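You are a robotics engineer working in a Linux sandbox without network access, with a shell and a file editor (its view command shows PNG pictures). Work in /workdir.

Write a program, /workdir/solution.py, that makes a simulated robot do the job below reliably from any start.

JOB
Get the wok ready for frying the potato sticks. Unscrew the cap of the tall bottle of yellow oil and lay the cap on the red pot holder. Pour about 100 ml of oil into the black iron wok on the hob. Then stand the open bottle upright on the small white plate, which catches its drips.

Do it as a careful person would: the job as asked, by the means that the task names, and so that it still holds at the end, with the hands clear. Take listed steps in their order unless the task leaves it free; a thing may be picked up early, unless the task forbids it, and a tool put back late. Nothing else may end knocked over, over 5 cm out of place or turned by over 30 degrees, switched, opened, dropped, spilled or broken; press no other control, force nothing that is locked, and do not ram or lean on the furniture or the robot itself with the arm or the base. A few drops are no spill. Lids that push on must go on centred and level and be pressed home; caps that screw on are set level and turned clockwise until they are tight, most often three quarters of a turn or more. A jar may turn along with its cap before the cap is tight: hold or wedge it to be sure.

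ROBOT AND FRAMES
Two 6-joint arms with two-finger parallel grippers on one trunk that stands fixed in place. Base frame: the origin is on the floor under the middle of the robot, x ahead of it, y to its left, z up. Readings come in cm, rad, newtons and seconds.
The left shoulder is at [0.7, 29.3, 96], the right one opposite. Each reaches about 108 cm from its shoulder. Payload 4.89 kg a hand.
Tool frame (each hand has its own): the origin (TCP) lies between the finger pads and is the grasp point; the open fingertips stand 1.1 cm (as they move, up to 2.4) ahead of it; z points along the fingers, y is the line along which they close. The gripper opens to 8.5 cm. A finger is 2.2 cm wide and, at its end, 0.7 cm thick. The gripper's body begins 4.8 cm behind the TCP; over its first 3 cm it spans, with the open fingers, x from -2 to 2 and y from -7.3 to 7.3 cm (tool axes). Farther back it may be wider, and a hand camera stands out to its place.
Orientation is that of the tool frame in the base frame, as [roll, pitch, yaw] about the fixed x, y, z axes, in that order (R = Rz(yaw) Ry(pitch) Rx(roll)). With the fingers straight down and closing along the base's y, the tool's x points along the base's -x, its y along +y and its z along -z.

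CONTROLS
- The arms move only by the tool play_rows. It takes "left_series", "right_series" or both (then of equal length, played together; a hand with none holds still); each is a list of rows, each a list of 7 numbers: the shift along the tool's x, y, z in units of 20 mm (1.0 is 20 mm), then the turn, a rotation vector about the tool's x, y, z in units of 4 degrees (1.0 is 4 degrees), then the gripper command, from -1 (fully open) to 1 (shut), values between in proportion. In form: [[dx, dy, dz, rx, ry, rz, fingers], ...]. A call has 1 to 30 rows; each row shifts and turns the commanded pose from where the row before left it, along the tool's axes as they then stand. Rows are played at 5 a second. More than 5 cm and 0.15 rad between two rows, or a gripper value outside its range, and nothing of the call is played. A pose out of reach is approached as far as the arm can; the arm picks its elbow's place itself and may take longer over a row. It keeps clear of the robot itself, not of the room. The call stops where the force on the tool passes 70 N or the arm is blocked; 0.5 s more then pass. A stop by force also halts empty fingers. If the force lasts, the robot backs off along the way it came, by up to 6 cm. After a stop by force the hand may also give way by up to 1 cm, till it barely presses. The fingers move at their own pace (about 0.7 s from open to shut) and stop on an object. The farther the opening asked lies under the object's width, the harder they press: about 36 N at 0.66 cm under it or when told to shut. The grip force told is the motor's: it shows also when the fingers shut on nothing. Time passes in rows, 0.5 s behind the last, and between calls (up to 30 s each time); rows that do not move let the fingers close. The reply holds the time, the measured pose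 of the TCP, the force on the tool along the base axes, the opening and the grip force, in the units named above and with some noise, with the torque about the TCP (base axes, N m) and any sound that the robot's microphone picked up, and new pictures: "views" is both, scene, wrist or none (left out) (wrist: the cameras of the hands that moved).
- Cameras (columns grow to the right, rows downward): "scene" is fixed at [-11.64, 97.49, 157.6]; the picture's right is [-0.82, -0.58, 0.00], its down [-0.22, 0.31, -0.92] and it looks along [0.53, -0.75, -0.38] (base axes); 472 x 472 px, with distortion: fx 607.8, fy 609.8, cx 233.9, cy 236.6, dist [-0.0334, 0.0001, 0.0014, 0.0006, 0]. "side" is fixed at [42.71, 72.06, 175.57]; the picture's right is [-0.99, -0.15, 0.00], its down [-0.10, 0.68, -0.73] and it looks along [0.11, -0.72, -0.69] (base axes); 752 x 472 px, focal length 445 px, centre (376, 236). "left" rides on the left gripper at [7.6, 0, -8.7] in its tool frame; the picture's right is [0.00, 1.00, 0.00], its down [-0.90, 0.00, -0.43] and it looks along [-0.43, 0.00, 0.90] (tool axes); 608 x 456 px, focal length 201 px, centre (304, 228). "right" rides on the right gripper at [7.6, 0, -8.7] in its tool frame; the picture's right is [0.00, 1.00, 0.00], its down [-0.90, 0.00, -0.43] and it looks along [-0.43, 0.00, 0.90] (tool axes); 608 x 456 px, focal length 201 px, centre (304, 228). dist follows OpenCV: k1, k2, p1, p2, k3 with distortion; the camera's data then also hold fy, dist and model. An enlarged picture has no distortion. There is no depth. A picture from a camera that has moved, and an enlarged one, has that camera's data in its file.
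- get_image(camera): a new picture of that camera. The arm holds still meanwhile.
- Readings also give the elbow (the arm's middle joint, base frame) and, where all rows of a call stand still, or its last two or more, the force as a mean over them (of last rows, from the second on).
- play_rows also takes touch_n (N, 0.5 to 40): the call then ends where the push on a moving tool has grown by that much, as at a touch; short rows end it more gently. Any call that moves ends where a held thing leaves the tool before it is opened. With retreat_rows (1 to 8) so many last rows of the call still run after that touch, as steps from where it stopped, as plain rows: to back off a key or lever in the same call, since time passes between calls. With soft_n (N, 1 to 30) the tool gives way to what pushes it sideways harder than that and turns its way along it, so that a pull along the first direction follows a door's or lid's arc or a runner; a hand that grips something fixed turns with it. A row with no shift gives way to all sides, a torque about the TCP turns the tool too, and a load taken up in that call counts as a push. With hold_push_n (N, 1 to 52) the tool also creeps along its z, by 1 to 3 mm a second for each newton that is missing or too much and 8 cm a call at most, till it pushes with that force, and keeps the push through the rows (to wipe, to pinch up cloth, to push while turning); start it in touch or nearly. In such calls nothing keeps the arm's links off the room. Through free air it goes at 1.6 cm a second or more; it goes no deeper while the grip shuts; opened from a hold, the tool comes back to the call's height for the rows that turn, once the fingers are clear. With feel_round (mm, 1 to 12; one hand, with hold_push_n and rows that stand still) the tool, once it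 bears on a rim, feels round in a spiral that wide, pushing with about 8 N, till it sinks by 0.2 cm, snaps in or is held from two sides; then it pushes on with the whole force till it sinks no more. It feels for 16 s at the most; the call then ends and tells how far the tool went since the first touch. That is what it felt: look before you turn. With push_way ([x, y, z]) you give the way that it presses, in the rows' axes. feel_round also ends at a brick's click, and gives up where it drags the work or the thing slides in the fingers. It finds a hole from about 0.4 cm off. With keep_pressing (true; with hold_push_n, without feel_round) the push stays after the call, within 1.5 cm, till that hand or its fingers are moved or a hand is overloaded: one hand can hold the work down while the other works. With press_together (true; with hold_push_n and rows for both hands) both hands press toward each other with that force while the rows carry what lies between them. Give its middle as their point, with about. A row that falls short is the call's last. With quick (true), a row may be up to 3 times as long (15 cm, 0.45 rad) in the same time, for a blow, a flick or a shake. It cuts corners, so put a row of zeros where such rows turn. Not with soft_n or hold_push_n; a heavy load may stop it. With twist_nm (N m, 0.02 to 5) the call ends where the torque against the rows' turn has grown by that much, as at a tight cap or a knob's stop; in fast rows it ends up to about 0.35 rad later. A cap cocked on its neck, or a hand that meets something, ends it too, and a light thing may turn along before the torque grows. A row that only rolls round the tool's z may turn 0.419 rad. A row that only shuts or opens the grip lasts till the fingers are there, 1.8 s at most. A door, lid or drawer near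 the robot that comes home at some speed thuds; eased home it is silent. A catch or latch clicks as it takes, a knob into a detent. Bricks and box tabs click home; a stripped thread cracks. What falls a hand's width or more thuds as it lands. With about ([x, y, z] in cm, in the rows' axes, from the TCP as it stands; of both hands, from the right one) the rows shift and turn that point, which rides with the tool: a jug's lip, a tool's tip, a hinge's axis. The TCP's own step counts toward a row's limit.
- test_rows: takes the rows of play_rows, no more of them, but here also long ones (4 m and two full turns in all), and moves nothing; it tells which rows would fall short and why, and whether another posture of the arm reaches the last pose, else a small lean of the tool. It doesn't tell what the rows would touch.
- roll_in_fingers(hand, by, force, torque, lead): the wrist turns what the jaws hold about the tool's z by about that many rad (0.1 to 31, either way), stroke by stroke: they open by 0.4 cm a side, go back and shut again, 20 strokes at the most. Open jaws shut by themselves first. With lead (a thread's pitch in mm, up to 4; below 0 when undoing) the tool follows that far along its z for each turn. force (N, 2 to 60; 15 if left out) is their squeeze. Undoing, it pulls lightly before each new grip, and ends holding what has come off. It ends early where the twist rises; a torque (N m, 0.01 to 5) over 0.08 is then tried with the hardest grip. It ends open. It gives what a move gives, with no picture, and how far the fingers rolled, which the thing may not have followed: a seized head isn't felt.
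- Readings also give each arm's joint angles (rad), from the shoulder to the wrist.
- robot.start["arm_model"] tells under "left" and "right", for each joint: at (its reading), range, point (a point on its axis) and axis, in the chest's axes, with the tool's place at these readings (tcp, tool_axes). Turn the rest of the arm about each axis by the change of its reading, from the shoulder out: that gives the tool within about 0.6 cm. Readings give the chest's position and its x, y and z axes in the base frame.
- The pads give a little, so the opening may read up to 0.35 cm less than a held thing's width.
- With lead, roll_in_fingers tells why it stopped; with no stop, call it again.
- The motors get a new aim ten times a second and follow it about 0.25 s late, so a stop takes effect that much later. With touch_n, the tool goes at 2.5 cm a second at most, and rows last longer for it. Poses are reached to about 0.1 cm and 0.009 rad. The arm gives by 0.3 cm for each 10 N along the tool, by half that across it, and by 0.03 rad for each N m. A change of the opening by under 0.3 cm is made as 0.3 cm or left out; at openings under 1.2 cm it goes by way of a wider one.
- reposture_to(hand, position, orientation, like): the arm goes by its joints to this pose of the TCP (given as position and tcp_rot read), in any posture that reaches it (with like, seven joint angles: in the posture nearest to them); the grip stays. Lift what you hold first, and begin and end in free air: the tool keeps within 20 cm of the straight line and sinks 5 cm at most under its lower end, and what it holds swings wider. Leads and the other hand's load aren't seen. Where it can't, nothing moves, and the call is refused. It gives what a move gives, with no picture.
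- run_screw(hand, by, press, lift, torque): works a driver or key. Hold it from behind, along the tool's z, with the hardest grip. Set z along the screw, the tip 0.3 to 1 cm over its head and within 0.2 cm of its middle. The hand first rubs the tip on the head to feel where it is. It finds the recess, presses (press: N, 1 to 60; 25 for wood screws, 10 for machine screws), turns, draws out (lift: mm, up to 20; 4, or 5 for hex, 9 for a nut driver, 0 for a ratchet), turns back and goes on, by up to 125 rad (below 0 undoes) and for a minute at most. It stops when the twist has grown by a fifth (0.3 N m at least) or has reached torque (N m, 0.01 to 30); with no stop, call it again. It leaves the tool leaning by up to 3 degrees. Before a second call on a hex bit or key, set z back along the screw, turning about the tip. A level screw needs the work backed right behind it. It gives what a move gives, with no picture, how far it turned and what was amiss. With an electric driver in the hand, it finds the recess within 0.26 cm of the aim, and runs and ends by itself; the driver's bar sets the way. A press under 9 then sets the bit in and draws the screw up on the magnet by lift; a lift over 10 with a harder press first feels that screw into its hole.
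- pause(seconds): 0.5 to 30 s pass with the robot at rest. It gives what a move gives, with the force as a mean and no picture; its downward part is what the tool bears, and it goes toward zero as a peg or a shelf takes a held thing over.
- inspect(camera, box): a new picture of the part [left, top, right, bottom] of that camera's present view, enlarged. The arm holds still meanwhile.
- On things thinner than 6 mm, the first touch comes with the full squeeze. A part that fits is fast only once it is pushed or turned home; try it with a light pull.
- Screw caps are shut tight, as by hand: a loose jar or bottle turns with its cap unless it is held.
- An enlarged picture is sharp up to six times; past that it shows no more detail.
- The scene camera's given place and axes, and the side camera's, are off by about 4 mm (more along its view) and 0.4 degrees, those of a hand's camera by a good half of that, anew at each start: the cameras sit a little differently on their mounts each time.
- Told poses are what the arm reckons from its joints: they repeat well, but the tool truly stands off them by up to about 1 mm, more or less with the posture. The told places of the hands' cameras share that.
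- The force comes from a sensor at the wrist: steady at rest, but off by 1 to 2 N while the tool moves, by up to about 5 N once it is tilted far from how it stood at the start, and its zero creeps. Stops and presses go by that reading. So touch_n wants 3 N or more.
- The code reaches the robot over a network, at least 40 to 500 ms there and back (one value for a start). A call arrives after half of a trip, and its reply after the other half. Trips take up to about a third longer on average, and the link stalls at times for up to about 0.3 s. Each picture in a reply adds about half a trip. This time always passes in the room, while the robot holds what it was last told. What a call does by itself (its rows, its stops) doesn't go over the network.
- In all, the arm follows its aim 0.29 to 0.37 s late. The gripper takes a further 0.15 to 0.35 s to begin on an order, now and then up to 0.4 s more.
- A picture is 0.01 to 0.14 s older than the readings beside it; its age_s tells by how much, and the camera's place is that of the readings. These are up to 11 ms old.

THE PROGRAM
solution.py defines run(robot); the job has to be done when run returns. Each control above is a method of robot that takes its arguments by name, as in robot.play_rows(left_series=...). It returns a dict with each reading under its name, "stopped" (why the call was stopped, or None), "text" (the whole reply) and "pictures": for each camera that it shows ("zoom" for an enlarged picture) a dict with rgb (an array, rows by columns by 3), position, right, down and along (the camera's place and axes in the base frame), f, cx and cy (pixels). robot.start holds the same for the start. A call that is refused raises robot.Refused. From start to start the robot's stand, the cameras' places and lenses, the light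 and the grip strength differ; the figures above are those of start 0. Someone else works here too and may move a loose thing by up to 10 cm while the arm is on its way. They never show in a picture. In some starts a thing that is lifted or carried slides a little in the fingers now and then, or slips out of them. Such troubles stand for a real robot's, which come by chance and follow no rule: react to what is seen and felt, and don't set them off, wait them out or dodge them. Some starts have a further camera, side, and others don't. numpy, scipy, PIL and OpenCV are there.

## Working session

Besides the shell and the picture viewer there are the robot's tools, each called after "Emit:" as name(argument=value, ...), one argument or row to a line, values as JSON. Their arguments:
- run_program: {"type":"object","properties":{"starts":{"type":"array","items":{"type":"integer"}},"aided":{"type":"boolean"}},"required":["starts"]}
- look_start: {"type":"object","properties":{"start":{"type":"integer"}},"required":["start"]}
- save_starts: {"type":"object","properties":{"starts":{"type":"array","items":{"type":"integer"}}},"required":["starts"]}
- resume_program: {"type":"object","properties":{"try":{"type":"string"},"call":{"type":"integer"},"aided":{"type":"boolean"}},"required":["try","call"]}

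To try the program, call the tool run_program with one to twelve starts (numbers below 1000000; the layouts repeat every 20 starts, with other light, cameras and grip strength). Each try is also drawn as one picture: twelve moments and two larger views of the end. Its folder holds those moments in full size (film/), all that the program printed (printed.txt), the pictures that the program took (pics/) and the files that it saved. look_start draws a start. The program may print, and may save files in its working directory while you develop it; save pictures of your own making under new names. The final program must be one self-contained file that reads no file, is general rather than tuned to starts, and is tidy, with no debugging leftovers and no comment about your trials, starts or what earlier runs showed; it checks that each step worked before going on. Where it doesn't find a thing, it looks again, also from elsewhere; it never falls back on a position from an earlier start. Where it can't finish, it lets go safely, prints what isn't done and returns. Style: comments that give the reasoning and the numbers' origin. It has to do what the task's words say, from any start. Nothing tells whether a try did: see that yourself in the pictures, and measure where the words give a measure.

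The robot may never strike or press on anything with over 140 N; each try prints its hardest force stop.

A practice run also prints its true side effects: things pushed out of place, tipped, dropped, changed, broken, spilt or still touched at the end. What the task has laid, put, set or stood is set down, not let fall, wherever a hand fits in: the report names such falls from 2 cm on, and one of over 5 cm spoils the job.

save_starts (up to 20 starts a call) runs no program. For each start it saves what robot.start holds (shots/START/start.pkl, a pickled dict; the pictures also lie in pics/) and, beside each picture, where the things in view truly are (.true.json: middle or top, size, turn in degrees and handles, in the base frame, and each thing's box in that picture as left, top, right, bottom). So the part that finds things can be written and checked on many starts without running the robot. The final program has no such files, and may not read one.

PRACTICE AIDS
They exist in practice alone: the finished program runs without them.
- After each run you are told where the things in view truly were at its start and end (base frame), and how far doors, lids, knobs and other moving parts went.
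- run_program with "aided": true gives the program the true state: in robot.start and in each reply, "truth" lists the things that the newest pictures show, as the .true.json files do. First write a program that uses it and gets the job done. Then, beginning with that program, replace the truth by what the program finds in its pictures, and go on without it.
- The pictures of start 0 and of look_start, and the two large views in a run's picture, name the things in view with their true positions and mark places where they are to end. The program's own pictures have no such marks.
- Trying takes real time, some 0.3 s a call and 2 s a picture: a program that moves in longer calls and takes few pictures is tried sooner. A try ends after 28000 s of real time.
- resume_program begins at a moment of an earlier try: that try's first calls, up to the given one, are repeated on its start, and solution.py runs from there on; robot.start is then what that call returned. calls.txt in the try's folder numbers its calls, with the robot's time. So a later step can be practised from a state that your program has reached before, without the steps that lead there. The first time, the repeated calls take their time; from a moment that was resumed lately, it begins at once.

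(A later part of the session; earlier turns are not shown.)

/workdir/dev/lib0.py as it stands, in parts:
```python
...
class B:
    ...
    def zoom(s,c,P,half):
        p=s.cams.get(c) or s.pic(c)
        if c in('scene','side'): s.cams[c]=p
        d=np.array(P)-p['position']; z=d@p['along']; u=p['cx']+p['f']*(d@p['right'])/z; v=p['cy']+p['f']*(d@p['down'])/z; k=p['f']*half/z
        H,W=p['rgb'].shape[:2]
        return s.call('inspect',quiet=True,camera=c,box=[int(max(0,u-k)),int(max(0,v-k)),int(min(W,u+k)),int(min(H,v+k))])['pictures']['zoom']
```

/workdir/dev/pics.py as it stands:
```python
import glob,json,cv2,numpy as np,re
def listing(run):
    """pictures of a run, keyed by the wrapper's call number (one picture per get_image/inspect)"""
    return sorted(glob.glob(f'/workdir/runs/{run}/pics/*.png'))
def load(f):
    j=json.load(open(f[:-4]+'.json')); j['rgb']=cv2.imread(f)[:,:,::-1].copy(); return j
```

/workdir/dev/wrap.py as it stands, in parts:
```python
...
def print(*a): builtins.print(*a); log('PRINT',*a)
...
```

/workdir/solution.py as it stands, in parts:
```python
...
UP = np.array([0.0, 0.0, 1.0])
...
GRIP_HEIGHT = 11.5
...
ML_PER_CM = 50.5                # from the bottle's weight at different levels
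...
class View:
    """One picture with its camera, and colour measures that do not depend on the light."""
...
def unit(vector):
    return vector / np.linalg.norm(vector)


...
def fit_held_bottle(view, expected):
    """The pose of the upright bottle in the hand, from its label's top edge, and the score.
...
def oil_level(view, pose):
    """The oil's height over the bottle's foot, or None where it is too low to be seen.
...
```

```bash
cd /workdir && cat > dev/t22.py <<'EOF'
import sys,glob,re,json; sys.path.insert(0,'/workdir/dev')
for f in ('p_head','p_const','p_see'): exec(open(f'/workdir/dev/{f}.py').read())
from pics import load
for d in sorted(glob.glob('/workdir/runs/%s_*'%sys.argv[1]),key=lambda d:int(d.split('start')[1])):
    out=[]; slides=[]
    for z in sorted(glob.glob(d+'/pics/*zoom.png'))[1:]:
        v=View(load(z))
        y=v.axes[0].copy(); y[2]=0; y=unit(y); ahead=np.cross(UP,y)
        tcp=v.position+8.7*ahead-7.6*UP
        pose,r=fit_held_bottle(v,np.array([*tcp[:2],tcp[2]-GRIP_HEIGHT,np.degrees(np.arctan2(ahead[1],ahead[0]))]))
        lv=oil_level(v,pose); out.append((pose[2],lv)); slides.append(pose[2]-(tcp[2]-GRIP_HEIGHT))
    first=out[0][1]; last=out[-1][1]
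    C=open(d+'/calls.txt').read().split('\n')
    pours=len(re.findall(r'(?:[^\n]*pause\n){3,}',open(d+'/calls.txt').read()))
    print(d.split('/')[-1].ljust(16),'first %.2f on plate %s'%(first,'%.2f'%last if last else '-'),'ml',round((first-last)*ML_PER_CM) if last else '-','| pours',pours,'| most slide %.1f'%min(slides),'|',open(d+'/printed.txt').read().strip()[-25:])
EOF
python3 dev/t22.py 022; ls runs/022_start4016/film; python3 - <<'EOF'
import glob,cv2,numpy as np
ims=[]
for d in sorted(glob.glob('/workdir/runs/022_*'),key=lambda d:int(d.split('start')[1])):
    f=sorted(glob.glob(d+'/film/*'))
    im=cv2.imread(d+'/film.png')[600:1000,120:520]
    cv2.putText(im,d.split('start')[1],(4,20),0,0.7,(0,0,255),2); ims.append(im)
cv2.imwrite('/workdir/dev/v.png',np.vstack([np.hstack(ims[i:i+4]) for i in range(0,12,4)]))
EOF
cmp solution.py runs/022_start4016/solution.py && echo same file
```

```text
022_start4016    first 11.34 on plate 9.50 ml 93 | pours 1 | most slide -1.6 | Done: about 96 ml poured.
022_start4117    first 9.68 on plate 7.78 ml 96 | pours 2 | most slide -2.9 | one: about 103 ml poured.
022_start4218    first 9.82 on plate 7.64 ml 110 | pours 1 | most slide -0.3 | one: about 110 ml poured.
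022_start4319    first 11.38 on plate 9.28 ml 106 | pours 1 | most slide -3.2 | one: about 105 ml poured.
022_start4420    first 10.90 on plate 8.82 ml 105 | pours 2 | most slide -2.1 | one: about 103 ml poured.
022_start4521    first 8.56 on plate 6.62 ml 98 | pours 1 | most slide -0.2 | Done: about 98 ml poured.
022_start4622    first 11.74 on plate 9.78 ml 99 | pours 1 | most slide -0.2 | Done: about 99 ml poured.
022_start4723    first 8.70 on plate 6.80 ml 96 | pours 2 | most slide -0.5 | one: about 102 ml poured.
022_start51204   first 10.70 on plate 8.88 ml 92 | pours 1 | most slide -0.2 | Done: about 93 ml poured.
022_start62306   first 9.76 on plate 7.82 ml 98 | pours 1 | most slide -0.1 | Done: about 97 ml poured.
022_start73411   first 11.20 on plate 9.18 ml 102 | pours 1 | most slide -0.9 | one: about 102 ml poured.
022_start84514   first 9.18 on plate 7.32 ml 94 | pours 1 | most slide -0.1 | Done: about 95 ml poured.
00_0s.png
01_13s.png
02_24s.png
03_38s.png
04_49s.png
05_81s.png
06_100s.png
07_112s.png
08_127s.png
09_145s.png
10_162s.png
11_173s.png
same file
```

View /workdir/dev/v.png

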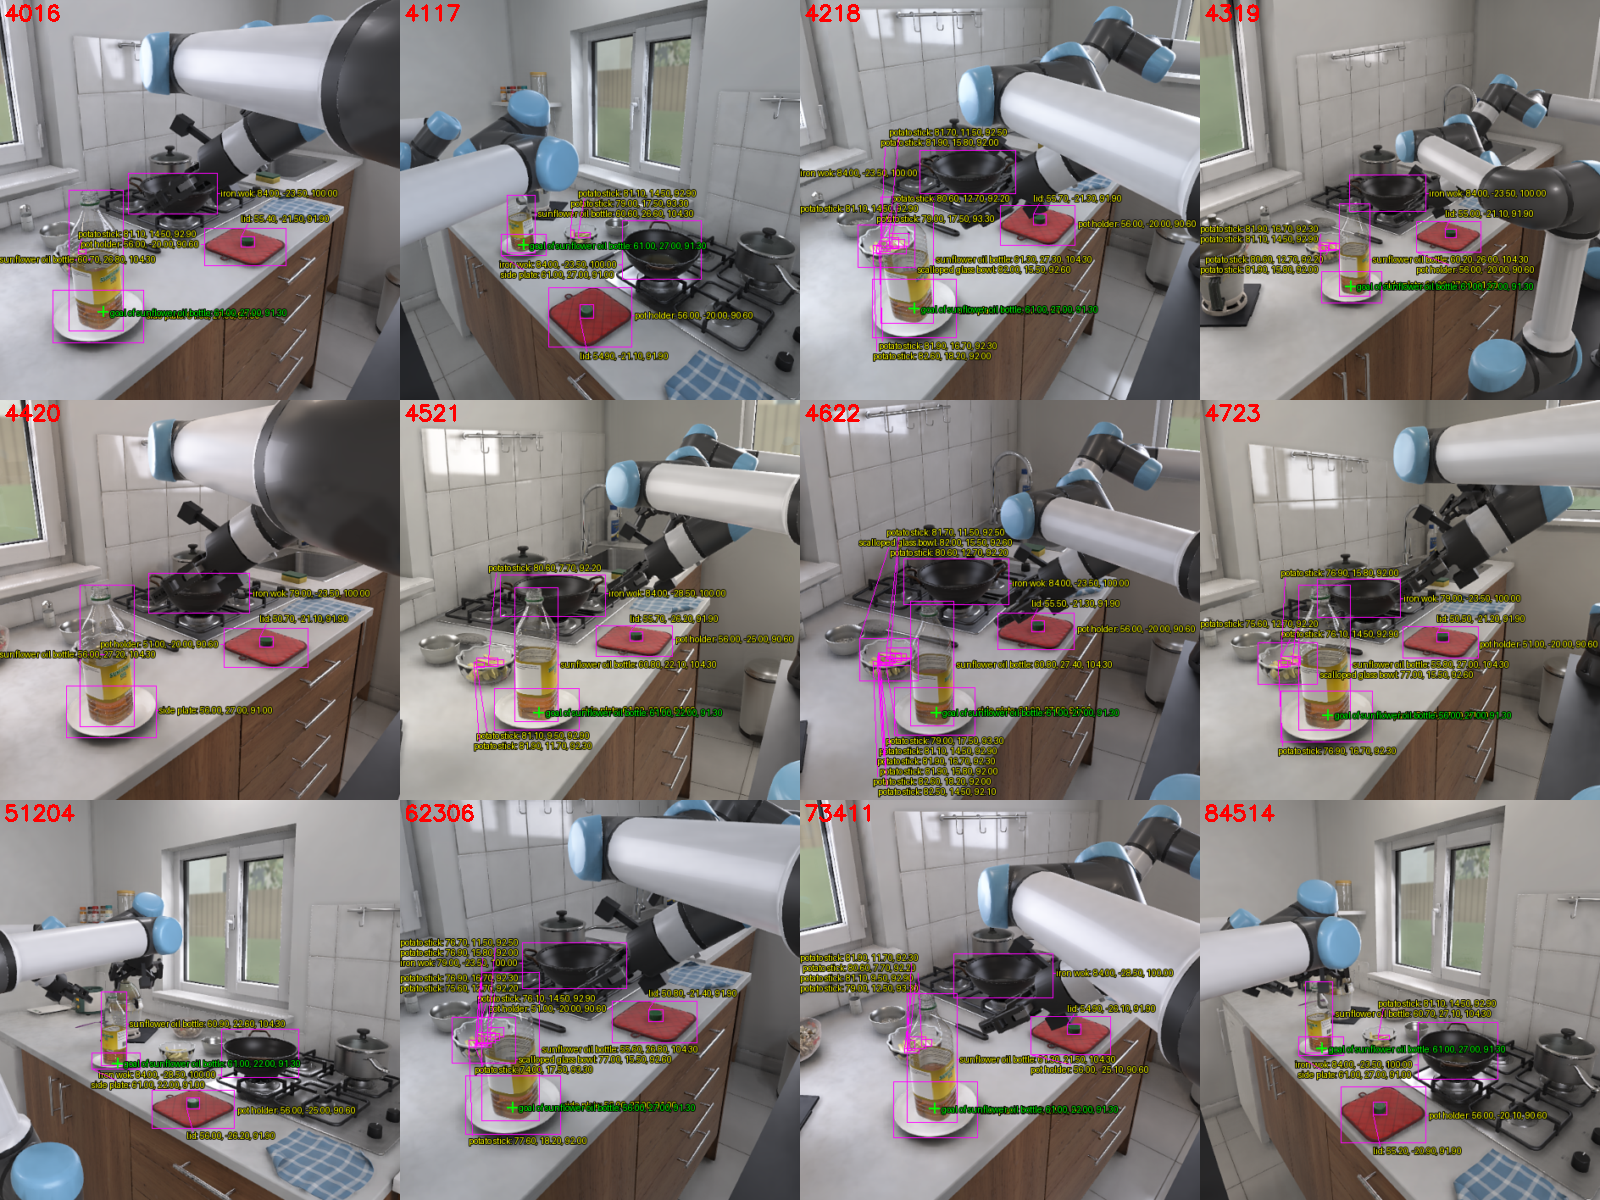

